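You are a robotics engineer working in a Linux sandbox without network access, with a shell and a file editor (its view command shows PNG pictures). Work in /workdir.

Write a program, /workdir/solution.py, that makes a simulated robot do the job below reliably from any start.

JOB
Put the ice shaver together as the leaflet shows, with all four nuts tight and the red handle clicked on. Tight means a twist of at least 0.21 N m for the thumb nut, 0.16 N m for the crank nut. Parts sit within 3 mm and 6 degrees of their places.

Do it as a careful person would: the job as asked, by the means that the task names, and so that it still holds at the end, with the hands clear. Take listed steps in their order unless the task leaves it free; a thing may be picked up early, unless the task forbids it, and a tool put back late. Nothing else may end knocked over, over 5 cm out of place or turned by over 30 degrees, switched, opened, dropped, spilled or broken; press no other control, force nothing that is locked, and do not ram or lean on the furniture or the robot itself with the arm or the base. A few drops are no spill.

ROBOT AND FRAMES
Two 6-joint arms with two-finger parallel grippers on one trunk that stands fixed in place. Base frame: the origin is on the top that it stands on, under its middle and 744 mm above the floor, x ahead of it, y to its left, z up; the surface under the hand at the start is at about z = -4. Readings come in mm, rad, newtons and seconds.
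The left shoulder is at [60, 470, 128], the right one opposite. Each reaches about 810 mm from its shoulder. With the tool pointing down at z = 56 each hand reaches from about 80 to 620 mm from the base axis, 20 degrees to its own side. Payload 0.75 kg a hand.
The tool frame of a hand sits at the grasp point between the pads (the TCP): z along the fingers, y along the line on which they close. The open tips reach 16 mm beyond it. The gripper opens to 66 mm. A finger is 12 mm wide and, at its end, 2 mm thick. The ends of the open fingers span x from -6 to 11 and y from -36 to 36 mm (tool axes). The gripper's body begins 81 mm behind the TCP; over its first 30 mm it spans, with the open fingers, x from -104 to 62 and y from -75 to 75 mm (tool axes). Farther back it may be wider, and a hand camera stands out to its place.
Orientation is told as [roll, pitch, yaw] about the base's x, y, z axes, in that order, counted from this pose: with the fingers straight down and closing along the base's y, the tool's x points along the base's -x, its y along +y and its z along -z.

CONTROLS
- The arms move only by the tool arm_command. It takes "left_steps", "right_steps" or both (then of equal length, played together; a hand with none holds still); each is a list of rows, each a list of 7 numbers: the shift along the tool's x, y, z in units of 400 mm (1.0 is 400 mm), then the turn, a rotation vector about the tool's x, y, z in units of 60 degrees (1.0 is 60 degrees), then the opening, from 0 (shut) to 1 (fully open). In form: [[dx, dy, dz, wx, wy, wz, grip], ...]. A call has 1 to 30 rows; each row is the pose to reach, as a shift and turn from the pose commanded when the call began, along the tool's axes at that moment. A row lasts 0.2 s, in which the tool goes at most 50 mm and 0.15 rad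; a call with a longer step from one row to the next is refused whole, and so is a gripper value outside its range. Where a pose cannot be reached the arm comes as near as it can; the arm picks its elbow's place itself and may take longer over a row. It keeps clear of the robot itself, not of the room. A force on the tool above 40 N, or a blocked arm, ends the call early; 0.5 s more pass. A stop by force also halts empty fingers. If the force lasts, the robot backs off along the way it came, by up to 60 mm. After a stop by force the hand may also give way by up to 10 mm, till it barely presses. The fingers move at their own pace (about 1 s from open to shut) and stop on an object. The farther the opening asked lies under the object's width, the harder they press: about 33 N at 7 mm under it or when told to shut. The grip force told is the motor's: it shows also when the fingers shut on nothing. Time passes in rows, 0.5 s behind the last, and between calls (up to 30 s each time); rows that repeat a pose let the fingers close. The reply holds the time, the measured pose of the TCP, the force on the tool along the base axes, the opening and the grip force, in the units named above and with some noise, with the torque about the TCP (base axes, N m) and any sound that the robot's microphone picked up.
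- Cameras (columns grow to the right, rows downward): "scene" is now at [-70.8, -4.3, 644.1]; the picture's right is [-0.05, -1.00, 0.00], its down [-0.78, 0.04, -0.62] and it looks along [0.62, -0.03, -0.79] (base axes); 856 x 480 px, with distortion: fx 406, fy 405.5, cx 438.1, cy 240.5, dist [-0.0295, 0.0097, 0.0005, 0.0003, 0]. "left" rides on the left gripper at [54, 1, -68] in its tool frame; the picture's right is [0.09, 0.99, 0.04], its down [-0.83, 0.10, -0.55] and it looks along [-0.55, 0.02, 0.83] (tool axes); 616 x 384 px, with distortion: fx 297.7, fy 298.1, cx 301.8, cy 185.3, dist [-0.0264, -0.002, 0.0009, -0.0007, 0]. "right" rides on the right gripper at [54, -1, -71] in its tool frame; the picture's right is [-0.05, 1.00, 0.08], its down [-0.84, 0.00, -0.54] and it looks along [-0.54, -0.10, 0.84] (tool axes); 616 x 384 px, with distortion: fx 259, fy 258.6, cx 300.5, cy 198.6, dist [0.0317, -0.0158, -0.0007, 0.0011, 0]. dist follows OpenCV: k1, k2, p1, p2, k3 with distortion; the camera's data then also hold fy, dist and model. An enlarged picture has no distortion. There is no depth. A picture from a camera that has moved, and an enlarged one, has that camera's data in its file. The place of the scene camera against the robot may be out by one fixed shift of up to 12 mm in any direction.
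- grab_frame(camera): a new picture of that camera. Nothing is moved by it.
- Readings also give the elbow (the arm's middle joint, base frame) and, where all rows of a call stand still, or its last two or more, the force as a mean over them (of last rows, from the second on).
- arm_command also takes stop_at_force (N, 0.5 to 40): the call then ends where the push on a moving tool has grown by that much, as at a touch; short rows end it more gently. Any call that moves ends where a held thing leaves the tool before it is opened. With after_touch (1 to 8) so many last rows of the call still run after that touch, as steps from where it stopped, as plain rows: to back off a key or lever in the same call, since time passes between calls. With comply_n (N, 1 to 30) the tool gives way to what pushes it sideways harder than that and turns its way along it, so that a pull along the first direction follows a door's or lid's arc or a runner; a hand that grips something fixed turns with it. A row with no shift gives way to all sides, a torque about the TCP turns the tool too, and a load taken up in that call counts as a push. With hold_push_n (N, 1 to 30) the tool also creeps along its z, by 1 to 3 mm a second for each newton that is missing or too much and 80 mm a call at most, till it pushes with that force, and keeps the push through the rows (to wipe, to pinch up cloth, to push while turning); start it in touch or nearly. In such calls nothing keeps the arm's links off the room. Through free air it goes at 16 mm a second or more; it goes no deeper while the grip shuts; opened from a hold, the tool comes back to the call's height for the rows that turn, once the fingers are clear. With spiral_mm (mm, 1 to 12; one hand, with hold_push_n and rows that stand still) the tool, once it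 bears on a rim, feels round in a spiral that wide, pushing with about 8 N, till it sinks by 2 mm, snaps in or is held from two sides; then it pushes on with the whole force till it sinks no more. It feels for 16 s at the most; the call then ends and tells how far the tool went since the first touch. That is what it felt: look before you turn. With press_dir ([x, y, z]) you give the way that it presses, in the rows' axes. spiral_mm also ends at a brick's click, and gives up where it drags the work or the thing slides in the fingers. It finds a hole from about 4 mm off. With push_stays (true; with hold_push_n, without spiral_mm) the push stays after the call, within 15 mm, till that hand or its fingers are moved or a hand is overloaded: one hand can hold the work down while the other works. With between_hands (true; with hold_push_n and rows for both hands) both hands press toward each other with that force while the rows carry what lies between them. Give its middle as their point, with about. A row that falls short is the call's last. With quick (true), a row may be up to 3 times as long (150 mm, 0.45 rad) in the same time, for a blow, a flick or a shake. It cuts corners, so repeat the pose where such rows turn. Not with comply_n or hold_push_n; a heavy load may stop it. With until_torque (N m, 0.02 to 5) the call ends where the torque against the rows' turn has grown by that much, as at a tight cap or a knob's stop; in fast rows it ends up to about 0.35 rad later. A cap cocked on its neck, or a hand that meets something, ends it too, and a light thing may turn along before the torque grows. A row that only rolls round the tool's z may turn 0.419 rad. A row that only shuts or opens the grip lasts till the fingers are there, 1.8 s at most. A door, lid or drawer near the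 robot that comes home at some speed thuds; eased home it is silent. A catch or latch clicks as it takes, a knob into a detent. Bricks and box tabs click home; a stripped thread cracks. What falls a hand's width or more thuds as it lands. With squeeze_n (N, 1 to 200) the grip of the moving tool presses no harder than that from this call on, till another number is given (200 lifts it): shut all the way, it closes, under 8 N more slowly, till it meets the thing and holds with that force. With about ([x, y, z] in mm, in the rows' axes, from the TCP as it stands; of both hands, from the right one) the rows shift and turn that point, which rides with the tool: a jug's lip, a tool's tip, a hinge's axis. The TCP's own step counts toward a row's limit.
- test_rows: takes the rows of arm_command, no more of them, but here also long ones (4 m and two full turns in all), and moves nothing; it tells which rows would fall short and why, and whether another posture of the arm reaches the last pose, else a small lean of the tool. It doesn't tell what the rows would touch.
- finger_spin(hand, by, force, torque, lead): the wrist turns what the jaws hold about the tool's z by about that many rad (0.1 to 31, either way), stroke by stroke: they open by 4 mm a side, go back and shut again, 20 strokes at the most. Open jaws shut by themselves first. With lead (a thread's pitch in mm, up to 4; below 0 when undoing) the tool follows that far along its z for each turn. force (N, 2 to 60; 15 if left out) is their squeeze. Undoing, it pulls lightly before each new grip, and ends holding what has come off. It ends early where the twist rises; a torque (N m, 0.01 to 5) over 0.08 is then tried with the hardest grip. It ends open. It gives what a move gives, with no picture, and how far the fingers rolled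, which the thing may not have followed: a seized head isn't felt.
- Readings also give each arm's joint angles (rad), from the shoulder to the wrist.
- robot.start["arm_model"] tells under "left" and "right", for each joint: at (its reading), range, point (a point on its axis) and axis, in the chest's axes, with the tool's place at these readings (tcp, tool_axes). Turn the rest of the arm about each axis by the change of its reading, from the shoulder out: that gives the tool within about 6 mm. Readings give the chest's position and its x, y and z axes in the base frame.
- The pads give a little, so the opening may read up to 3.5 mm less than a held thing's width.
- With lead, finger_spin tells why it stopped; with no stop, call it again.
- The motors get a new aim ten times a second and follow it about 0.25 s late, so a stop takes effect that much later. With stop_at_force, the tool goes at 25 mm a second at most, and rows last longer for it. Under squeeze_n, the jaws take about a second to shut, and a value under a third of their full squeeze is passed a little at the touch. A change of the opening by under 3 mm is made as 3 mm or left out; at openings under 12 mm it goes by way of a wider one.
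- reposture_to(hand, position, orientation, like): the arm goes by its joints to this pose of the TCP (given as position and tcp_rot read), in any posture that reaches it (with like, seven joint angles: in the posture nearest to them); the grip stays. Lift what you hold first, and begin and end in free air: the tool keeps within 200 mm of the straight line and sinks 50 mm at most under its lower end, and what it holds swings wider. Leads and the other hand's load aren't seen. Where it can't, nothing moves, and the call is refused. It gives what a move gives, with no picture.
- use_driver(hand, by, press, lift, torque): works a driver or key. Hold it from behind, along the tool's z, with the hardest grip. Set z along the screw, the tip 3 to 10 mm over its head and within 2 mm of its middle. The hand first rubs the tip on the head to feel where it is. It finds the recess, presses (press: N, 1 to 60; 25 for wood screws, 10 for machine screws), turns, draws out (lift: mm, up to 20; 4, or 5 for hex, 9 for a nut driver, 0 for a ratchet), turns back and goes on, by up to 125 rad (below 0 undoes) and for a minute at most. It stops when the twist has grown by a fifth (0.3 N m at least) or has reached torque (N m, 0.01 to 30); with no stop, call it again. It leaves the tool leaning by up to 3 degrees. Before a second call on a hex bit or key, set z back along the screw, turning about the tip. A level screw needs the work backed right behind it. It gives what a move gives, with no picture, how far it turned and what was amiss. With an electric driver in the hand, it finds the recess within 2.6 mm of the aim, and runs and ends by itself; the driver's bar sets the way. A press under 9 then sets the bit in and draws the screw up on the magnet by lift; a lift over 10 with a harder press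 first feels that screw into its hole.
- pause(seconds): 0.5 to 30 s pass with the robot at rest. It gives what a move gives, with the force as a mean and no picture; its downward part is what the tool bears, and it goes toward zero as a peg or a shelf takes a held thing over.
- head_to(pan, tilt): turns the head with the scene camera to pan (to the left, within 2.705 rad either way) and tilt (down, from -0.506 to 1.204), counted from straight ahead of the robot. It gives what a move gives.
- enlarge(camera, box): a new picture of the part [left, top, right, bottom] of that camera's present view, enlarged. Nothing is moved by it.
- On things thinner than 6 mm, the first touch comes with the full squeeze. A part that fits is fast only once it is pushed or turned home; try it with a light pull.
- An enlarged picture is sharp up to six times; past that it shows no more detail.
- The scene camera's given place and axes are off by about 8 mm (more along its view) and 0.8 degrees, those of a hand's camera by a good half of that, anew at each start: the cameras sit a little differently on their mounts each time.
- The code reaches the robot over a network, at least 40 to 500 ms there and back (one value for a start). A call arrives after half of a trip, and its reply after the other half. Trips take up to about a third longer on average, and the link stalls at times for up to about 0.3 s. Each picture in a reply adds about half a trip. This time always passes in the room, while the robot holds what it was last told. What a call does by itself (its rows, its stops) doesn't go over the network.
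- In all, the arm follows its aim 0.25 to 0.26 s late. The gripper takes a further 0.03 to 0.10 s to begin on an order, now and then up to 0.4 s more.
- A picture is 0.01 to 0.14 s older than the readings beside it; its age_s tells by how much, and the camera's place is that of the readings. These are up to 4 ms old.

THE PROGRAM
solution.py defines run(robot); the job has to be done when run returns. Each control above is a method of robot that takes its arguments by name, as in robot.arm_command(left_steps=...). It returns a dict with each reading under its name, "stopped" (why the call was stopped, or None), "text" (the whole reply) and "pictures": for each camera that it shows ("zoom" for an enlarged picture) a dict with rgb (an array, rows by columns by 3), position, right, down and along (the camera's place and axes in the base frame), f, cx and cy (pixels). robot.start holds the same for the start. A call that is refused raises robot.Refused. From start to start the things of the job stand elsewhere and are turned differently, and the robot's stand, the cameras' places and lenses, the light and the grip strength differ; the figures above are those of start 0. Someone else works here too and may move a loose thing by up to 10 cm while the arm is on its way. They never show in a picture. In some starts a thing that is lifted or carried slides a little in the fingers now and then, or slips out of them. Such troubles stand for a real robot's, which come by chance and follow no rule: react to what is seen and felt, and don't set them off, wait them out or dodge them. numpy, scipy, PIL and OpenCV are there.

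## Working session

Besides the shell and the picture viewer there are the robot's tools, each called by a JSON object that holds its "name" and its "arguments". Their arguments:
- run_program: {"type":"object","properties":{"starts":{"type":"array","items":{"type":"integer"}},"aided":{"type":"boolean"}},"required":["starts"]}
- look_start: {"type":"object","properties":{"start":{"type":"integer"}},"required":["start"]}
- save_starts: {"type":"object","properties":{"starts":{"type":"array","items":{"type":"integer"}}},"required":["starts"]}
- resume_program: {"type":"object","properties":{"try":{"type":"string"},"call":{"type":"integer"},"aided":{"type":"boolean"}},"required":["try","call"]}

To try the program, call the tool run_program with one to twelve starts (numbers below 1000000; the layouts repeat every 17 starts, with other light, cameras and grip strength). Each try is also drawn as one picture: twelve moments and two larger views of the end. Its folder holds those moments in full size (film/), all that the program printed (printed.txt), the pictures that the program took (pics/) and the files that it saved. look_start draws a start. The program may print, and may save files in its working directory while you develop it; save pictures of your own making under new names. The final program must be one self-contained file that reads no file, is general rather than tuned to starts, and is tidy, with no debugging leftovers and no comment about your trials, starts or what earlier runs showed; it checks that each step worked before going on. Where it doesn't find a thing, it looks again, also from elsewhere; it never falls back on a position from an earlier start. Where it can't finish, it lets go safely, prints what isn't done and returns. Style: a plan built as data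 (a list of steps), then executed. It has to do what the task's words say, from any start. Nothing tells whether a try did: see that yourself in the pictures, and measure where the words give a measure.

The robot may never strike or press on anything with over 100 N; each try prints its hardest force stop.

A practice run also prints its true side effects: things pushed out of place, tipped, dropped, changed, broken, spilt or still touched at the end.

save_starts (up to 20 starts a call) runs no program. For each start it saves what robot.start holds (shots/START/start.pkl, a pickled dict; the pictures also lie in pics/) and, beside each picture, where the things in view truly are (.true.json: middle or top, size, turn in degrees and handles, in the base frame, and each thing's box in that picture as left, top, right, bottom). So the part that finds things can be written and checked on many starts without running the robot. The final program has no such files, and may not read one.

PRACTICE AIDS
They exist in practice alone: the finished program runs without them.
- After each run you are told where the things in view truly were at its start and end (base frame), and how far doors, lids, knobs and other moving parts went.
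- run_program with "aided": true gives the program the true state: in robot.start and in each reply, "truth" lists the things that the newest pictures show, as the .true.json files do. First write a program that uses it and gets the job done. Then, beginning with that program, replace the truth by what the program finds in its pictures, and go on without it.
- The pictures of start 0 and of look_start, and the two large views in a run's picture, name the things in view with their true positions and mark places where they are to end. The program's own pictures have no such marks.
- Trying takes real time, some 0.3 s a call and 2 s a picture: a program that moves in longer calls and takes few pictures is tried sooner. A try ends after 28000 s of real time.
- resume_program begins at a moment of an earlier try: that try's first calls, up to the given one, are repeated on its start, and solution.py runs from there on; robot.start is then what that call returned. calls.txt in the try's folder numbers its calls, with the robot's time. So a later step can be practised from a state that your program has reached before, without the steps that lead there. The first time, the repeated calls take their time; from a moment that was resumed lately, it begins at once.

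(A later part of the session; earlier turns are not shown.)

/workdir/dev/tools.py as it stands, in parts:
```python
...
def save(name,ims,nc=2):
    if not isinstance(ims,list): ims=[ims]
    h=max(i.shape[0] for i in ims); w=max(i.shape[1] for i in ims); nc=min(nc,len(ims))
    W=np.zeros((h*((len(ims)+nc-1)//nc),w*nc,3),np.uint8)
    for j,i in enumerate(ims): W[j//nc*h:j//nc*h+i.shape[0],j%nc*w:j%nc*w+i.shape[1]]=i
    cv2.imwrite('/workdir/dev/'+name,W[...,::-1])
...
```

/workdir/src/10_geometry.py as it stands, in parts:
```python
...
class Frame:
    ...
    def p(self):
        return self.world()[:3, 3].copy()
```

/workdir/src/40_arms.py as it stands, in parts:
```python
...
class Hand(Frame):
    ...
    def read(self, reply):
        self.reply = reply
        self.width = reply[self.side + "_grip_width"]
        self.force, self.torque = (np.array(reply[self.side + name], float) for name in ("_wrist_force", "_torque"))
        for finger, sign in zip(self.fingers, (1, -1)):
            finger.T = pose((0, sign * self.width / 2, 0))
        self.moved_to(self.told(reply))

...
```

{"name": "run_program", "arguments": {"starts": [0,1,2,3,4,5,6,7,8,9,10,11]}}

```text
start 0: the program ran to its end; ended at 14 s after 15 calls; force stops 0; side effects: none; picture: runs/008_start0/film.png
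truly, at the start (base frame, mm): shaver base middle [351.0, -42.0, 53.0], turned -94.0 degrees; steel ice cup middle [420.0, -330.0, 29.0], turned -54.0 degrees; shaver leg middle [450.0, 342.0, 43.0], turned 14.0 degrees; shaver leg middle [392.0, 310.0, 43.0], turned -58.0 degrees; shaver leg middle [320.0, 347.0, 43.0], turned -179.0 degrees; shaver deck middle [402.0, 197.0, 16.0], turned -52.0 degrees; grating disc middle [415.0, -221.0, 12.0], turned 89.0 degrees; ice chamber middle [277.0, 139.0, 34.0], turned 128.0 degrees; spiked pusher middle [416.0, -401.0, 62.0], turned 128.0 degrees; chamber head middle [341.0, -349.0, 14.0], turned 174.0 degrees; brass bush middle [358.0, -229.0, 15.0], turned 71.0 degrees; crank arm middle [304.0, -253.0, 24.0], turned -98.0 degrees; thumb nut middle [271.0, -331.0, 11.0], turned -20.0 degrees; thumb nut middle [266.0, 274.0, 11.0], turned -10.0 degrees; thumb nut middle [281.0, 225.0, 11.0], turned 10.0 degrees; crank nut middle [264.0, 319.0, 11.0], turned -90.0 degrees
truly, at the end (base frame, mm): shaver base middle [351.0, -42.0, 53.0], turned -94.0 degrees; steel ice cup middle [420.0, -330.0, 29.0], turned -54.0 degrees; shaver leg middle [450.0, 342.0, 43.0], turned 14.0 degrees; shaver leg middle [392.0, 310.0, 43.0], turned -58.0 degrees; shaver leg middle [320.0, 347.0, 43.0], turned -179.0 degrees; shaver deck middle [402.0, 197.0, 16.0], turned -52.0 degrees; grating disc middle [415.0, -221.0, 12.0], turned 89.0 degrees; ice chamber middle [277.0, 139.0, 34.0], turned 128.0 degrees; spiked pusher middle [416.0, -401.0, 62.0], turned 128.0 degrees; chamber head middle [341.0, -349.0, 14.0], turned 174.0 degrees; brass bush middle [358.0, -229.0, 15.0], turned 71.0 degrees; crank arm middle [304.0, -253.0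, 24.0], turned -98.0 degrees; thumb nut middle [271.0, -331.0, 11.0], turned -20.0 degrees; thumb nut middle [266.0, 274.0, 11.0], turned -10.0 degrees; thumb nut middle [281.0, 225.0, 11.0], turned 10.0 degrees; crank nut middle [264.0, 319.0, 11.0], turned -90.0 degrees
[237.7 520.8 268.4] [-20.4  -2.9  -1.2  17.8  -2.6 -17.6]
[ 238.5 -538.7  267.7] [  9.2  -6.4  -1.6 -13.6  -3.9   6.4]
(479, 856, 3) 2201.7
(385, 616, 3) 959.2
3.799999999999999 [ 237.3 -538.7  266.7] [-2.1 -0.1 -1.7  1.1 -1.1 -3. ]
0.8000000000000007
657

start 1: the program ran to its end; ended at 16 s after 15 calls; force stops 0; side effects: none; picture: runs/008_start1/film.png
truly, at the start (base frame, mm): shaver base middle [332.0, -61.0, 63.0], turned -92.0 degrees; steel ice cup middle [265.0, 102.0, 36.0], turned 145.0 degrees; shaver leg middle [446.0, 347.0, 51.0], turned -154.0 degrees; shaver leg middle [364.0, 317.0, 51.0], turned 102.0 degrees; shaver leg middle [314.0, 325.0, 51.0], turned -174.0 degrees; shaver deck middle [383.0, 166.0, 22.0], turned 94.0 degrees; grating disc middle [298.0, -367.0, 17.0], turned 81.0 degrees; ice chamber middle [385.0, -321.0, 42.0], turned -146.0 degrees; spiked pusher middle [391.0, -427.0, 72.0], turned 148.0 degrees; chamber head middle [408.0, -231.0, 20.0], turned -162.0 degrees; brass bush middle [334.0, -229.0, 21.0], turned 32.0 degrees; crank arm middle [278.0, -233.0, 31.0], turned -103.0 degrees; thumb nut middle [242.0, 341.0, 16.0], turned -47.0 degrees; thumb nut middle [245.0, -337.0, 16.0], turned 73.0 degrees; thumb nut middle [233.0, 275.0, 16.0], turned -151.0 degrees; crank nut middle [253.0, 221.0, 16.0], turned 179.0 degrees
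truly, at the end (base frame, mm): shaver base middle [332.0, -61.0, 63.0], turned -92.0 degrees; steel ice cup middle [265.0, 102.0, 36.0], turned 145.0 degrees; shaver leg middle [446.0, 347.0, 51.0], turned -154.0 degrees; shaver leg middle [364.0, 317.0, 51.0], turned 102.0 degrees; shaver leg middle [314.0, 325.0, 51.0], turned -174.0 degrees; shaver deck middle [383.0, 166.0, 22.0], turned 94.0 degrees; grating disc middle [298.0, -367.0, 17.0], turned 81.0 degrees; ice chamber middle [385.0, -321.0, 42.0], turned -146.0 degrees; spiked pusher middle [391.0, -427.0, 72.0], turned 148.0 degrees; chamber head middle [408.0, -231.0, 20.0], turned -162.0 degrees; brass bush middle [334.0, -229.0, 21.0], turned 32.0 degrees; crank arm middle [278.0, -233.0, 31.0], turned -103.0 degrees; thumb nut middle [242.0, 341.0, 16.0], turned -47.0 degrees; thumb nut middle [245.0, -337.0, 16.0], turned 73.0 degrees; thumb nut middle [233.0, 275.0, 16.0], turned -151.0 degrees; crank nut middle [253.0, 221.0, 16.0], turned 179.0 degrees
[239.5 520.7 267.5] [-21.7  -5.3  -2.8  17.7   5.3 -18.3]
[ 239.7 -538.2  267. ] [ 10.5  -6.5  -3.9 -24.1   2.5  13.9]
(479, 856, 3) 2190.0
(385, 616, 3) 949.9
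4.800000000000001 [ 239.1 -538.   266.3] [-0.6 -0.  -1.8  0.   1.1  1. ]
0.9000000000000004
657

start 2: the program ran to its end; ended at 15 s after 15 calls; force stops 0; side effects: none; picture: runs/008_start2/film.png
truly, at the start (base frame, mm): shaver base middle [322.0, -89.0, 55.0], turned -97.0 degrees; steel ice cup middle [285.0, 87.0, 29.0], turned -100.0 degrees; shaver leg middle [489.0, 268.0, 44.0], turned -114.0 degrees; shaver leg middle [427.0, 301.0, 44.0], turned 155.0 degrees; shaver leg middle [371.0, 308.0, 44.0], turned -1.0 degrees; shaver deck middle [426.0, 115.0, 15.0], turned -95.0 degrees; grating disc middle [378.0, -264.0, 10.0], turned -86.0 degrees; ice chamber middle [381.0, -345.0, 34.0], turned -2.0 degrees; spiked pusher middle [378.0, -470.0, 64.0], turned 71.0 degrees; chamber head middle [307.0, -358.0, 13.0], turned -54.0 degrees; brass bush middle [320.0, -266.0, 14.0], turned -85.0 degrees; crank arm middle [252.0, -292.0, 24.0], turned -91.0 degrees; thumb nut middle [341.0, 282.0, 10.0], turned -173.0 degrees; thumb nut middle [299.0, 258.0, 10.0], turned 22.0 degrees; thumb nut middle [301.0, 175.0, 10.0], turned -87.0 degrees; crank nut middle [243.0, -377.0, 10.0], turned -151.0 degrees
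truly, at the end (base frame, mm): shaver base middle [322.0, -89.0, 55.0], turned -97.0 degrees; steel ice cup middle [285.0, 87.0, 29.0], turned -100.0 degrees; shaver leg middle [489.0, 268.0, 44.0], turned -114.0 degrees; shaver leg middle [427.0, 301.0, 44.0], turned 155.0 degrees; shaver leg middle [371.0, 308.0, 44.0], turned -1.0 degrees; shaver deck middle [426.0, 115.0, 15.0], turned -95.0 degrees; grating disc middle [378.0, -264.0, 10.0], turned -86.0 degrees; ice chamber middle [381.0, -345.0, 34.0], turned -2.0 degrees; spiked pusher middle [378.0, -470.0, 64.0], turned 71.0 degrees; chamber head middle [307.0, -358.0, 13.0], turned -54.0 degrees; brass bush middle [320.0, -266.0, 14.0], turned -85.0 degrees; crank arm middle [252.0, -292.0, 24.0], turned -91.0 degrees; thumb nut middle [341.0, 282.0, 10.0], turned -173.0 degrees; thumb nut middle [299.0, 258.0, 10.0], turned 22.0 degrees; thumb nut middle [301.0, 175.0, 10.0], turned -87.0 degrees; crank nut middle [243.0, -377.0, 10.0], turned -151.0 degrees
[238.8 521.6 267.2] [-32.   -8.1  -2.1  26.5   0.7 -24.6]
[ 239.7 -540.   269.1] [ 4.7 -8.2  4.4 -9.8  2.1  3.3]
(479, 856, 3) 2211.9
(385, 616, 3) 942.7
4.399999999999999 [ 239.  -540.   268.3] [-0.3 -0.5 -1.9  0.7 -0.9  1.9]
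0.9000000000000004
657

start 3: the program ran to its end; ended at 17 s after 16 calls; force stops 0; side effects: none; picture: runs/008_start3/film.png
truly, at the start (base frame, mm): shaver base middle [381.0, -70.0, 60.0], turned -82.0 degrees; steel ice cup middle [294.0, 93.0, 34.0], turned -89.0 degrees; shaver leg middle [449.0, 339.0, 49.0], turned -80.0 degrees; shaver leg middle [410.0, 329.0, 49.0], turned 128.0 degrees; shaver leg middle [365.0, 333.0, 49.0], turned 141.0 degrees; shaver deck middle [426.0, 183.0, 20.0], turned -85.0 degrees; grating disc middle [440.0, -275.0, 14.0], turned -167.0 degrees; ice chamber middle [429.0, -356.0, 39.0], turned -142.0 degrees; spiked pusher middle [440.0, -433.0, 70.0], turned 54.0 degrees; chamber head middle [356.0, -387.0, 17.0], turned 32.0 degrees; brass bush middle [367.0, -268.0, 18.0], turned -141.0 degrees; crank arm middle [302.0, -271.0, 28.0], turned -91.0 degrees; thumb nut middle [276.0, 317.0, 14.0], turned -170.0 degrees; thumb nut middle [291.0, 267.0, 14.0], turned -58.0 degrees; thumb nut middle [278.0, -385.0, 14.0], turned -72.0 degrees; crank nut middle [264.0, 202.0, 14.0], turned 123.0 degrees
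truly, at the end (base frame, mm): shaver base middle [381.0, -70.0, 60.0], turned -82.0 degrees; steel ice cup middle [294.0, 93.0, 34.0], turned -89.0 degrees; shaver leg middle [449.0, 339.0, 49.0], turned -80.0 degrees; shaver leg middle [410.0, 329.0, 49.0], turned 128.0 degrees; shaver leg middle [365.0, 333.0, 49.0], turned 141.0 degrees; shaver deck middle [426.0, 183.0, 20.0], turned -85.0 degrees; grating disc middle [440.0, -275.0, 14.0], turned -167.0 degrees; ice chamber middle [429.0, -356.0, 39.0], turned -142.0 degrees; spiked pusher middle [440.0, -433.0, 70.0], turned 54.0 degrees; chamber head middle [356.0, -387.0, 17.0], turned 32.0 degrees; brass bush middle [367.0, -268.0, 18.0], turned -141.0 degrees; crank arm middle [302.0, -271.0, 28.0], turned -91.0 degrees; thumb nut middle [276.0, 317.0, 14.0], turned -170.0 degrees; thumb nut middle [291.0, 267.0, 14.0], turned -58.0 degrees; thumb nut middle [278.0, -385.0, 14.0], turned -72.0 degrees; crank nut middle [264.0, 202.0, 14.0], turned 123.0 degrees
[238.3 520.3 268.4] [-21.6  -1.7  -2.   17.7   1.  -13. ]
[ 238.9 -540.1  267. ] [ 19.1  -7.8  -3.  -19.7   0.6  13.8]
(479, 856, 3) 2178.7
(385, 616, 3) 925.5
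4.600000000000001 [ 239.  -540.1  266.2] [ 0.9 -0.8 -1.   0.1  0.3  1. ]
0.7999999999999972
657

start 4: the program ran to its end; ended at 15 s after 15 calls; force stops 0; side effects: none; picture: runs/008_start4/film.png
truly, at the start (base frame, mm): shaver base middle [313.0, -34.0, 53.0], turned -104.0 degrees; steel ice cup middle [251.0, 128.0, 30.0], turned 135.0 degrees; shaver leg middle [389.0, 313.0, 43.0], turned 30.0 degrees; shaver leg middle [338.0, 304.0, 43.0], turned -31.0 degrees; shaver leg middle [283.0, 326.0, 43.0], turned 3.0 degrees; shaver deck middle [361.0, 181.0, 17.0], turned 97.0 degrees; grating disc middle [410.0, -254.0, 13.0], turned 12.0 degrees; ice chamber middle [373.0, -350.0, 34.0], turned -173.0 degrees; spiked pusher middle [348.0, -427.0, 61.0], turned -163.0 degrees; chamber head middle [304.0, -333.0, 16.0], turned -40.0 degrees; brass bush middle [337.0, -235.0, 16.0], turned 58.0 degrees; crank arm middle [272.0, -244.0, 25.0], turned -104.0 degrees; thumb nut middle [231.0, 328.0, 12.0], turned 5.0 degrees; thumb nut middle [224.0, 277.0, 12.0], turned 140.0 degrees; thumb nut middle [234.0, -330.0, 12.0], turned 87.0 degrees; crank nut middle [235.0, 222.0, 12.0], turned -159.0 degrees
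truly, at the end (base frame, mm): shaver base middle [313.0, -34.0, 53.0], turned -104.0 degrees; steel ice cup middle [251.0, 128.0, 30.0], turned 135.0 degrees; shaver leg middle [389.0, 313.0, 43.0], turned 30.0 degrees; shaver leg middle [338.0, 304.0, 43.0], turned -31.0 degrees; shaver leg middle [283.0, 326.0, 43.0], turned 3.0 degrees; shaver deck middle [361.0, 181.0, 17.0], turned 97.0 degrees; grating disc middle [410.0, -254.0, 13.0], turned 12.0 degrees; ice chamber middle [373.0, -350.0, 34.0], turned -173.0 degrees; spiked pusher middle [348.0, -427.0, 61.0], turned -163.0 degrees; chamber head middle [304.0, -333.0, 16.0], turned -40.0 degrees; brass bush middle [337.0, -235.0, 16.0], turned 58.0 degrees; crank arm middle [272.0, -244.0, 25.0], turned -104.0 degrees; thumb nut middle [231.0, 328.0, 12.0], turned 5.0 degrees; thumb nut middle [224.0, 277.0, 12.0], turned 140.0 degrees; thumb nut middle [234.0, -330.0, 12.0], turned 87.0 degrees; crank nut middle [235.0, 222.0, 12.0], turned -159.0 degrees
[238.3 519.3 267.8] [-14.5  -2.2  -3.7  15.9   4.2 -12.2]
[ 238.3 -540.6  266.8] [ 22.6  -5.1  -5.5 -19.5   2.4  17.2]
(479, 856, 3) 2182.1
(385, 616, 3) 955.6
4.600000000000001 [ 238.2 -540.7  265.9] [-1.4 -1.1 -2.3  1.6  1.5  0.1]
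0.8999999999999986
657

start 5: the program ran to its end; ended at 14 s after 15 calls; force stops 0; side effects: none; picture: runs/008_start5/film.png
truly, at the start (base frame, mm): shaver base middle [319.0, -98.0, 52.0], turned -99.0 degrees; steel ice cup middle [297.0, 83.0, 29.0], turned 44.0 degrees; shaver leg middle [459.0, 253.0, 42.0], turned 73.0 degrees; shaver leg middle [409.0, 271.0, 42.0], turned 41.0 degrees; shaver leg middle [358.0, 287.0, 42.0], turned -125.0 degrees; shaver deck middle [415.0, 142.0, 17.0], turned -92.0 degrees; grating disc middle [386.0, -311.0, 12.0], turned 160.0 degrees; ice chamber middle [366.0, -380.0, 34.0], turned 95.0 degrees; spiked pusher middle [371.0, -454.0, 61.0], turned -134.0 degrees; chamber head middle [303.0, -403.0, 15.0], turned 174.0 degrees; brass bush middle [316.0, -288.0, 15.0], turned 32.0 degrees; crank arm middle [252.0, -305.0, 24.0], turned -97.0 degrees; thumb nut middle [302.0, 272.0, 11.0], turned 42.0 degrees; thumb nut middle [319.0, 237.0, 11.0], turned 131.0 degrees; thumb nut middle [319.0, 170.0, 11.0], turned -129.0 degrees; crank nut middle [238.0, -411.0, 11.0], turned -25.0 degrees
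truly, at the end (base frame, mm): shaver base middle [319.0, -98.0, 52.0], turned -99.0 degrees; steel ice cup middle [297.0, 83.0, 29.0], turned 44.0 degrees; shaver leg middle [459.0, 253.0, 42.0], turned 73.0 degrees; shaver leg middle [409.0, 271.0, 42.0], turned 41.0 degrees; shaver leg middle [358.0, 287.0, 42.0], turned -125.0 degrees; shaver deck middle [415.0, 142.0, 17.0], turned -92.0 degrees; grating disc middle [386.0, -311.0, 12.0], turned 160.0 degrees; ice chamber middle [366.0, -380.0, 34.0], turned 95.0 degrees; spiked pusher middle [371.0, -454.0, 61.0], turned -134.0 degrees; chamber head middle [303.0, -403.0, 15.0], turned 174.0 degrees; brass bush middle [316.0, -288.0, 15.0], turned 32.0 degrees; crank arm middle [252.0, -305.0, 24.0], turned -97.0 degrees; thumb nut middle [302.0, 272.0, 11.0], turned 42.0 degrees; thumb nut middle [319.0, 237.0, 11.0], turned 131.0 degrees; thumb nut middle [319.0, 170.0, 11.0], turned -129.0 degrees; crank nut middle [238.0, -411.0, 11.0], turned -25.0 degrees
[238.3 522.5 266.4] [-31.3  -5.8  -6.2  20.7   4.3 -26. ]
[ 239.4 -540.3  269. ] [  7.6  -6.3   3.8 -10.8  -1.7   1.2]
(479, 856, 3) 2203.6
(385, 616, 3) 945.0
4.0 [ 238.6 -539.6  267.8] [-1.1  0.3 -3.6  0.5  0.5 -1.5]
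0.8999999999999986
657

start 6: the program ran to its end; ended at 14 s after 15 calls; force stops 0; side effects: none; picture: runs/008_start6/film.png
truly, at the start (base frame, mm): shaver base middle [357.0, -115.0, 55.0], turned -77.0 degrees; steel ice cup middle [295.0, 62.0, 31.0], turned 41.0 degrees; shaver leg middle [436.0, 258.0, 44.0], turned -162.0 degrees; shaver leg middle [381.0, 283.0, 44.0], turned -107.0 degrees; shaver leg middle [336.0, 259.0, 44.0], turned 149.0 degrees; shaver deck middle [410.0, 135.0, 18.0], turned 88.0 degrees; grating disc middle [454.0, -319.0, 13.0], turned -49.0 degrees; ice chamber middle [454.0, -388.0, 36.0], turned 141.0 degrees; spiked pusher middle [417.0, -476.0, 63.0], turned -129.0 degrees; chamber head middle [371.0, -379.0, 16.0], turned -144.0 degrees; brass bush middle [388.0, -298.0, 17.0], turned -123.0 degrees; crank arm middle [323.0, -318.0, 26.0], turned -94.0 degrees; thumb nut middle [295.0, 260.0, 13.0], turned 52.0 degrees; thumb nut middle [287.0, 220.0, 13.0], turned 45.0 degrees; thumb nut middle [303.0, -398.0, 13.0], turned -34.0 degrees; crank nut middle [264.0, 169.0, 13.0], turned 57.0 degrees
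truly, at the end (base frame, mm): shaver base middle [357.0, -115.0, 55.0], turned -77.0 degrees; steel ice cup middle [295.0, 62.0, 31.0], turned 41.0 degrees; shaver leg middle [436.0, 258.0, 44.0], turned -162.0 degrees; shaver leg middle [381.0, 283.0, 44.0], turned -107.0 degrees; shaver leg middle [336.0, 259.0, 44.0], turned 149.0 degrees; shaver deck middle [410.0, 135.0, 18.0], turned 88.0 degrees; grating disc middle [454.0, -319.0, 13.0], turned -49.0 degrees; ice chamber middle [454.0, -388.0, 36.0], turned 141.0 degrees; spiked pusher middle [417.0, -476.0, 63.0], turned -129.0 degrees; chamber head middle [371.0, -379.0, 16.0], turned -144.0 degrees; brass bush middle [388.0, -298.0, 17.0], turned -123.0 degrees; crank arm middle [323.0, -318.0, 26.0], turned -94.0 degrees; thumb nut middle [295.0, 260.0, 13.0], turned 52.0 degrees; thumb nut middle [287.0, 220.0, 13.0], turned 45.0 degrees; thumb nut middle [303.0, -398.0, 13.0], turned -34.0 degrees; crank nut middle [264.0, 169.0, 13.0], turned 57.0 degrees
[239.5 519.8 267.1] [-18.6  -8.   -2.5  19.2   2.  -16.8]
[ 240.  -539.6  268. ] [ 10.  -11.3   2.7 -17.5   1.7   4.3]
(479, 856, 3) 2178.2
(385, 616, 3) 948.5
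3.5999999999999996 [ 239.2 -539.3  266.6] [-1.8 -0.7 -4.5  1.4  0.3 -2.1]
0.8000000000000007
657

start 7: the program ran to its end; ended at 11 s after 14 calls; force stops 0; side effects: none; picture: runs/008_start7/film.png
truly, at the start (base frame, mm): shaver base middle [381.0, -116.0, 58.0], turned -87.0 degrees; steel ice cup middle [439.0, -365.0, 31.0], turned -121.0 degrees; shaver leg middle [484.0, 248.0, 46.0], turned 137.0 degrees; shaver leg middle [422.0, 259.0, 46.0], turned 46.0 degrees; shaver leg middle [361.0, 294.0, 46.0], turned 57.0 degrees; shaver deck middle [435.0, 109.0, 17.0], turned 88.0 degrees; grating disc middle [458.0, -285.0, 12.0], turned -42.0 degrees; ice chamber middle [304.0, 48.0, 36.0], turned 178.0 degrees; spiked pusher middle [430.0, -474.0, 67.0], turned -129.0 degrees; chamber head middle [363.0, -410.0, 15.0], turned -99.0 degrees; brass bush middle [375.0, -280.0, 15.0], turned -24.0 degrees; crank arm middle [303.0, -301.0, 26.0], turned -95.0 degrees; thumb nut middle [301.0, 277.0, 11.0], turned -52.0 degrees; thumb nut middle [285.0, 201.0, 11.0], turned 94.0 degrees; thumb nut middle [302.0, 141.0, 11.0], turned -110.0 degrees; crank nut middle [273.0, -410.0, 11.0], turned -52.0 degrees
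truly, at the end (base frame, mm): shaver base middle [381.0, -116.0, 58.0], turned -87.0 degrees; steel ice cup middle [439.0, -365.0, 31.0], turned -121.0 degrees; shaver leg middle [484.0, 248.0, 46.0], turned 137.0 degrees; shaver leg middle [422.0, 259.0, 46.0], turned 46.0 degrees; shaver leg middle [361.0, 294.0, 46.0], turned 57.0 degrees; shaver deck middle [435.0, 109.0, 17.0], turned 88.0 degrees; grating disc middle [458.0, -285.0, 12.0], turned -42.0 degrees; ice chamber middle [304.0, 48.0, 36.0], turned 178.0 degrees; spiked pusher middle [430.0, -474.0, 67.0], turned -129.0 degrees; chamber head middle [363.0, -410.0, 15.0], turned -99.0 degrees; brass bush middle [375.0, -280.0, 15.0], turned -24.0 degrees; crank arm middle [303.0, -301.0, 26.0], turned -95.0 degrees; thumb nut middle [301.0, 277.0, 11.0], turned -52.0 degrees; thumb nut middle [285.0, 201.0, 11.0], turned 94.0 degrees; thumb nut middle [302.0, 141.0, 11.0], turned -110.0 degrees; crank nut middle [273.0, -410.0, 11.0], turned -52.0 degrees
[239.6 520.  270. ] [ 1.8 -6.1  7.8  3.4 -4.9  5. ]
[ 239.5 -538.6  268.4] [  7.   -6.9   1.6 -13.8  -2.6   6.1]
(479, 856, 3) 2182.3
(385, 616, 3) 953.4
5.800000000000001 [ 239.2 -538.9  267.7] [ 1.  -0.6 -1.2  0.4  1.   1.3]
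0.9000000000000004
657

start 8: the program ran to its end; ended at 15 s after 15 calls; force stops 0; side effects: none; picture: runs/008_start8/film.png
truly, at the start (base frame, mm): shaver base middle [345.0, -134.0, 53.0], turned -92.0 degrees; steel ice cup middle [269.0, 52.0, 29.0], turned -44.0 degrees; shaver leg middle [423.0, 241.0, 42.0], turned -153.0 degrees; shaver leg middle [360.0, 243.0, 42.0], turned -83.0 degrees; shaver leg middle [321.0, 235.0, 42.0], turned -130.0 degrees; shaver deck middle [370.0, 113.0, 16.0], turned 97.0 degrees; grating disc middle [325.0, -404.0, 11.0], turned -174.0 degrees; ice chamber middle [400.0, -415.0, 33.0], turned 76.0 degrees; spiked pusher middle [394.0, -485.0, 61.0], turned -60.0 degrees; chamber head middle [408.0, -334.0, 14.0], turned -71.0 degrees; brass bush middle [323.0, -307.0, 14.0], turned 49.0 degrees; crank arm middle [281.0, -328.0, 24.0], turned -95.0 degrees; thumb nut middle [265.0, 194.0, 11.0], turned 117.0 degrees; thumb nut middle [255.0, -436.0, 11.0], turned -106.0 degrees; thumb nut middle [241.0, 140.0, 11.0], turned -75.0 degrees; crank nut middle [254.0, 237.0, 11.0], turned 71.0 degrees
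truly, at the end (base frame, mm): shaver base middle [345.0, -134.0, 53.0], turned -92.0 degrees; steel ice cup middle [269.0, 52.0, 29.0], turned -44.0 degrees; shaver leg middle [423.0, 241.0, 42.0], turned -153.0 degrees; shaver leg middle [360.0, 243.0, 42.0], turned -83.0 degrees; shaver leg middle [321.0, 235.0, 42.0], turned -130.0 degrees; shaver deck middle [370.0, 113.0, 16.0], turned 97.0 degrees; grating disc middle [325.0, -404.0, 11.0], turned -174.0 degrees; ice chamber middle [400.0, -415.0, 33.0], turned 76.0 degrees; spiked pusher middle [394.0, -485.0, 61.0], turned -60.0 degrees; chamber head middle [408.0, -334.0, 14.0], turned -71.0 degrees; brass bush middle [323.0, -307.0, 14.0], turned 49.0 degrees; crank arm middle [281.0, -328.0, 24.0], turned -95.0 degrees; thumb nut middle [265.0, 194.0, 11.0], turned 117.0 degrees; thumb nut middle [255.0, -436.0, 11.0], turned -106.0 degrees; thumb nut middle [241.0, 140.0, 11.0], turned -75.0 degrees; crank nut middle [254.0, 237.0, 11.0], turned 71.0 degrees
[237.8 522.8 266.4] [-33.   -5.8  -6.2  20.1   2.3 -27.8]
[ 237.4 -539.4  267.1] [ 19.9  -4.2  -5.1 -20.8  -3.7  16.2]
(479, 856, 3) 2194.8
(385, 616, 3) 946.5
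4.0 [ 237.4 -539.6  265.9] [ 3.3 -1.1 -1.7 -1.3  0.7  2.1]
0.8999999999999986
657

start 9: the program ran to its end; ended at 17 s after 15 calls; force stops 0; side effects: none; picture: runs/008_start9/film.png
truly, at the start (base frame, mm): shaver base middle [340.0, -78.0, 52.0], turned -103.0 degrees; steel ice cup middle [298.0, 88.0, 28.0], turned -3.0 degrees; shaver leg middle [468.0, 264.0, 42.0], turned 37.0 degrees; shaver leg middle [415.0, 274.0, 42.0], turned 167.0 degrees; shaver leg middle [354.0, 279.0, 42.0], turned 61.0 degrees; shaver deck middle [427.0, 132.0, 16.0], turned -153.0 degrees; grating disc middle [334.0, -315.0, 11.0], turned 130.0 degrees; ice chamber middle [410.0, -312.0, 33.0], turned 11.0 degrees; spiked pusher middle [392.0, -394.0, 61.0], turned -10.0 degrees; chamber head middle [413.0, -231.0, 14.0], turned 62.0 degrees; brass bush middle [345.0, -258.0, 14.0], turned -125.0 degrees; crank arm middle [280.0, -256.0, 24.0], turned -94.0 degrees; thumb nut middle [276.0, -364.0, 10.0], turned 16.0 degrees; thumb nut middle [295.0, 251.0, 10.0], turned -129.0 degrees; thumb nut middle [316.0, 174.0, 10.0], turned 1.0 degrees; crank nut middle [287.0, 293.0, 10.0], turned -129.0 degrees
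truly, at the end (base frame, mm): shaver base middle [340.0, -78.0, 52.0], turned -103.0 degrees; steel ice cup middle [298.0, 88.0, 28.0], turned -3.0 degrees; shaver leg middle [468.0, 264.0, 42.0], turned 37.0 degrees; shaver leg middle [415.0, 274.0, 42.0], turned 167.0 degrees; shaver leg middle [354.0, 279.0, 42.0], turned 61.0 degrees; shaver deck middle [427.0, 132.0, 16.0], turned -153.0 degrees; grating disc middle [334.0, -315.0, 11.0], turned 130.0 degrees; ice chamber middle [410.0, -312.0, 33.0], turned 11.0 degrees; spiked pusher middle [392.0, -394.0, 61.0], turned -10.0 degrees; chamber head middle [413.0, -231.0, 14.0], turned 62.0 degrees; brass bush middle [345.0, -258.0, 14.0], turned -125.0 degrees; crank arm middle [280.0, -256.0, 24.0], turned -94.0 degrees; thumb nut middle [276.0, -364.0, 10.0], turned 16.0 degrees; thumb nut middle [295.0, 251.0, 10.0], turned -129.0 degrees; thumb nut middle [316.0, 174.0, 10.0], turned 1.0 degrees; crank nut middle [287.0, 293.0, 10.0], turned -129.0 degrees
[238.1 521.7 269.2] [-30.5  -4.6   2.5  23.6  -3.4 -24.6]
[ 240.5 -538.9  268.9] [  5.5  -7.5   3.3 -15.1   5.1  -2.1]
(479, 856, 3) 2188.6
(385, 616, 3) 952.5
6.1 [ 239.8 -539.2  267.8] [-0.6 -1.4 -2.4 -0.1  1.2 -0.6]
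0.8999999999999986
657

start 10: the program ran to its end; ended at 17 s after 15 calls; force stops 0; side effects: none; picture: runs/008_start10/film.png
truly, at the start (base frame, mm): shaver base middle [297.0, -100.0, 46.0], turned -106.0 degrees; steel ice cup middle [298.0, 80.0, 23.0], turned -92.0 degrees; shaver leg middle [467.0, 259.0, 36.0], turned -75.0 degrees; shaver leg middle [418.0, 271.0, 36.0], turned 132.0 degrees; shaver leg middle [379.0, 281.0, 36.0], turned -7.0 degrees; shaver deck middle [416.0, 136.0, 10.0], turned 65.0 degrees; grating disc middle [299.0, -395.0, 6.0], turned -115.0 degrees; ice chamber middle [381.0, -395.0, 27.0], turned 39.0 degrees; spiked pusher middle [372.0, -484.0, 55.0], turned 154.0 degrees; chamber head middle [390.0, -312.0, 8.0], turned -100.0 degrees; brass bush middle [309.0, -321.0, 9.0], turned 40.0 degrees; crank arm middle [254.0, -319.0, 18.0], turned -96.0 degrees; thumb nut middle [309.0, 276.0, 5.0], turned -109.0 degrees; thumb nut middle [318.0, 202.0, 5.0], turned -156.0 degrees; thumb nut middle [311.0, 161.0, 5.0], turned 42.0 degrees; crank nut middle [234.0, -425.0, 5.0], turned 35.0 degrees
truly, at the end (base frame, mm): shaver base middle [297.0, -100.0, 46.0], turned -106.0 degrees; steel ice cup middle [298.0, 80.0, 23.0], turned -92.0 degrees; shaver leg middle [467.0, 259.0, 36.0], turned -75.0 degrees; shaver leg middle [418.0, 271.0, 36.0], turned 132.0 degrees; shaver leg middle [379.0, 281.0, 36.0], turned -7.0 degrees; shaver deck middle [416.0, 136.0, 10.0], turned 65.0 degrees; grating disc middle [299.0, -395.0, 6.0], turned -115.0 degrees; ice chamber middle [381.0, -395.0, 27.0], turned 39.0 degrees; spiked pusher middle [372.0, -484.0, 55.0], turned 154.0 degrees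; chamber head middle [390.0, -312.0, 8.0], turned -100.0 degrees; brass bush middle [309.0, -321.0, 9.0], turned 40.0 degrees; crank arm middle [254.0, -319.0, 18.0], turned -96.0 degrees; thumb nut middle [309.0, 276.0, 5.0], turned -109.0 degrees; thumb nut middle [318.0, 202.0, 5.0], turned -156.0 degrees; thumb nut middle [311.0, 161.0, 5.0], turned 42.0 degrees; crank nut middle [234.0, -425.0, 5.0], turned 35.0 degrees
[237.8 521.6 265.9] [-34.6  -4.5  -8.8  25.2   3.3 -32.2]
[ 238.9 -540.3  269.7] [ 15.4  -3.9   4.3 -15.1   1.3   8.7]
(479, 856, 3) 2192.6
(385, 616, 3) 958.7
5.6 [ 238.2 -539.9  268.6] [ 3.2  1.1 -4.9 -0.2  1.6  2.5]
0.9000000000000004
657

start 11: the program ran to its end; ended at 13 s after 14 calls; force stops 0; side effects: none; picture: runs/008_start11/film.png
truly, at the start (base frame, mm): shaver base middle [323.0, -98.0, 58.0], turned -100.0 degrees; steel ice cup middle [268.0, 85.0, 32.0], turned -10.0 degrees; shaver leg middle [456.0, 283.0, 47.0], turned -84.0 degrees; shaver leg middle [424.0, 290.0, 47.0], turned -18.0 degrees; shaver leg middle [379.0, 281.0, 47.0], turned -130.0 degrees; shaver deck middle [396.0, 138.0, 19.0], turned 96.0 degrees; grating disc middle [362.0, -254.0, 13.0], turned 112.0 degrees; ice chamber middle [362.0, -342.0, 38.0], turned 145.0 degrees; spiked pusher middle [376.0, -443.0, 68.0], turned -10.0 degrees; chamber head middle [297.0, -378.0, 17.0], turned -8.0 degrees; brass bush middle [303.0, -262.0, 17.0], turned 166.0 degrees; crank arm middle [235.0, -291.0, 27.0], turned -88.0 degrees; thumb nut middle [289.0, 295.0, 13.0], turned -25.0 degrees; thumb nut middle [216.0, -399.0, 13.0], turned -103.0 degrees; thumb nut middle [287.0, 170.0, 13.0], turned -51.0 degrees; crank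 nut middle [283.0, 248.0, 13.0], turned 170.0 degrees
truly, at the end (base frame, mm): shaver base middle [323.0, -98.0, 58.0], turned -100.0 degrees; steel ice cup middle [268.0, 85.0, 32.0], turned -10.0 degrees; shaver leg middle [456.0, 283.0, 47.0], turned -84.0 degrees; shaver leg middle [424.0, 290.0, 47.0], turned -18.0 degrees; shaver leg middle [379.0, 281.0, 47.0], turned -130.0 degrees; shaver deck middle [396.0, 138.0, 19.0], turned 96.0 degrees; grating disc middle [362.0, -254.0, 13.0], turned 112.0 degrees; ice chamber middle [362.0, -342.0, 38.0], turned 145.0 degrees; spiked pusher middle [376.0, -443.0, 68.0], turned -10.0 degrees; chamber head middle [297.0, -378.0, 17.0], turned -8.0 degrees; brass bush middle [303.0, -262.0, 17.0], turned 166.0 degrees; crank arm middle [235.0, -291.0, 27.0], turned -88.0 degrees; thumb nut middle [289.0, 295.0, 13.0], turned -25.0 degrees; thumb nut middle [216.0, -399.0, 13.0], turned -103.0 degrees; thumb nut middle [287.0, 170.0, 13.0], turned -51.0 degrees; crank nut middle [283.0, 248.0, 13.0], turned 170.0 degrees
[238.7 520.5 267.8] [-22.   -2.8  -3.3  22.2   3.4 -16.4]
[ 238.3 -540.5  266.3] [ 20.4  -2.2  -9.1 -20.1   7.   17.4]
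(479, 856, 3) 2205.4
(385, 616, 3) 941.0
3.3000000000000007 [ 237.8 -540.7  265.8] [ 1.1  0.3 -1.6 -0.4 -0.5  0.6]
0.8000000000000007
657
```

```bash
cd /workdir; cat > dev/t.py <<'E'
exec(open('/workdir/dev/tools.py').read())
D=pickle.load(open('runs/008_start2/log.pkl','rb'))
save('a.png',[p['rgb'] for p in D['tiles'][3:]+D['tiles'][:3]]+[pickle.load(open(f'runs/008_start{i}/log.pkl','rb'))['wide']['rgb'] for i in (2,4,8)],3)
im=cv2.imread('dev/a.png'); cv2.imwrite('dev/a.png',cv2.resize(im,None,fx=.7,fy=.7,interpolation=cv2.INTER_AREA))
E
python3 dev/t.py; grep -l leaflet shots/*/pics/*.true.json | head -3;  grep -oh '{"name": "[a-z ]*\(leaflet\|board\|sheet\|stand\)[^}]*}' shots/{0,1,2,3,4,16}/pics/*.true.json | head -12
```

```text
(no output)
```

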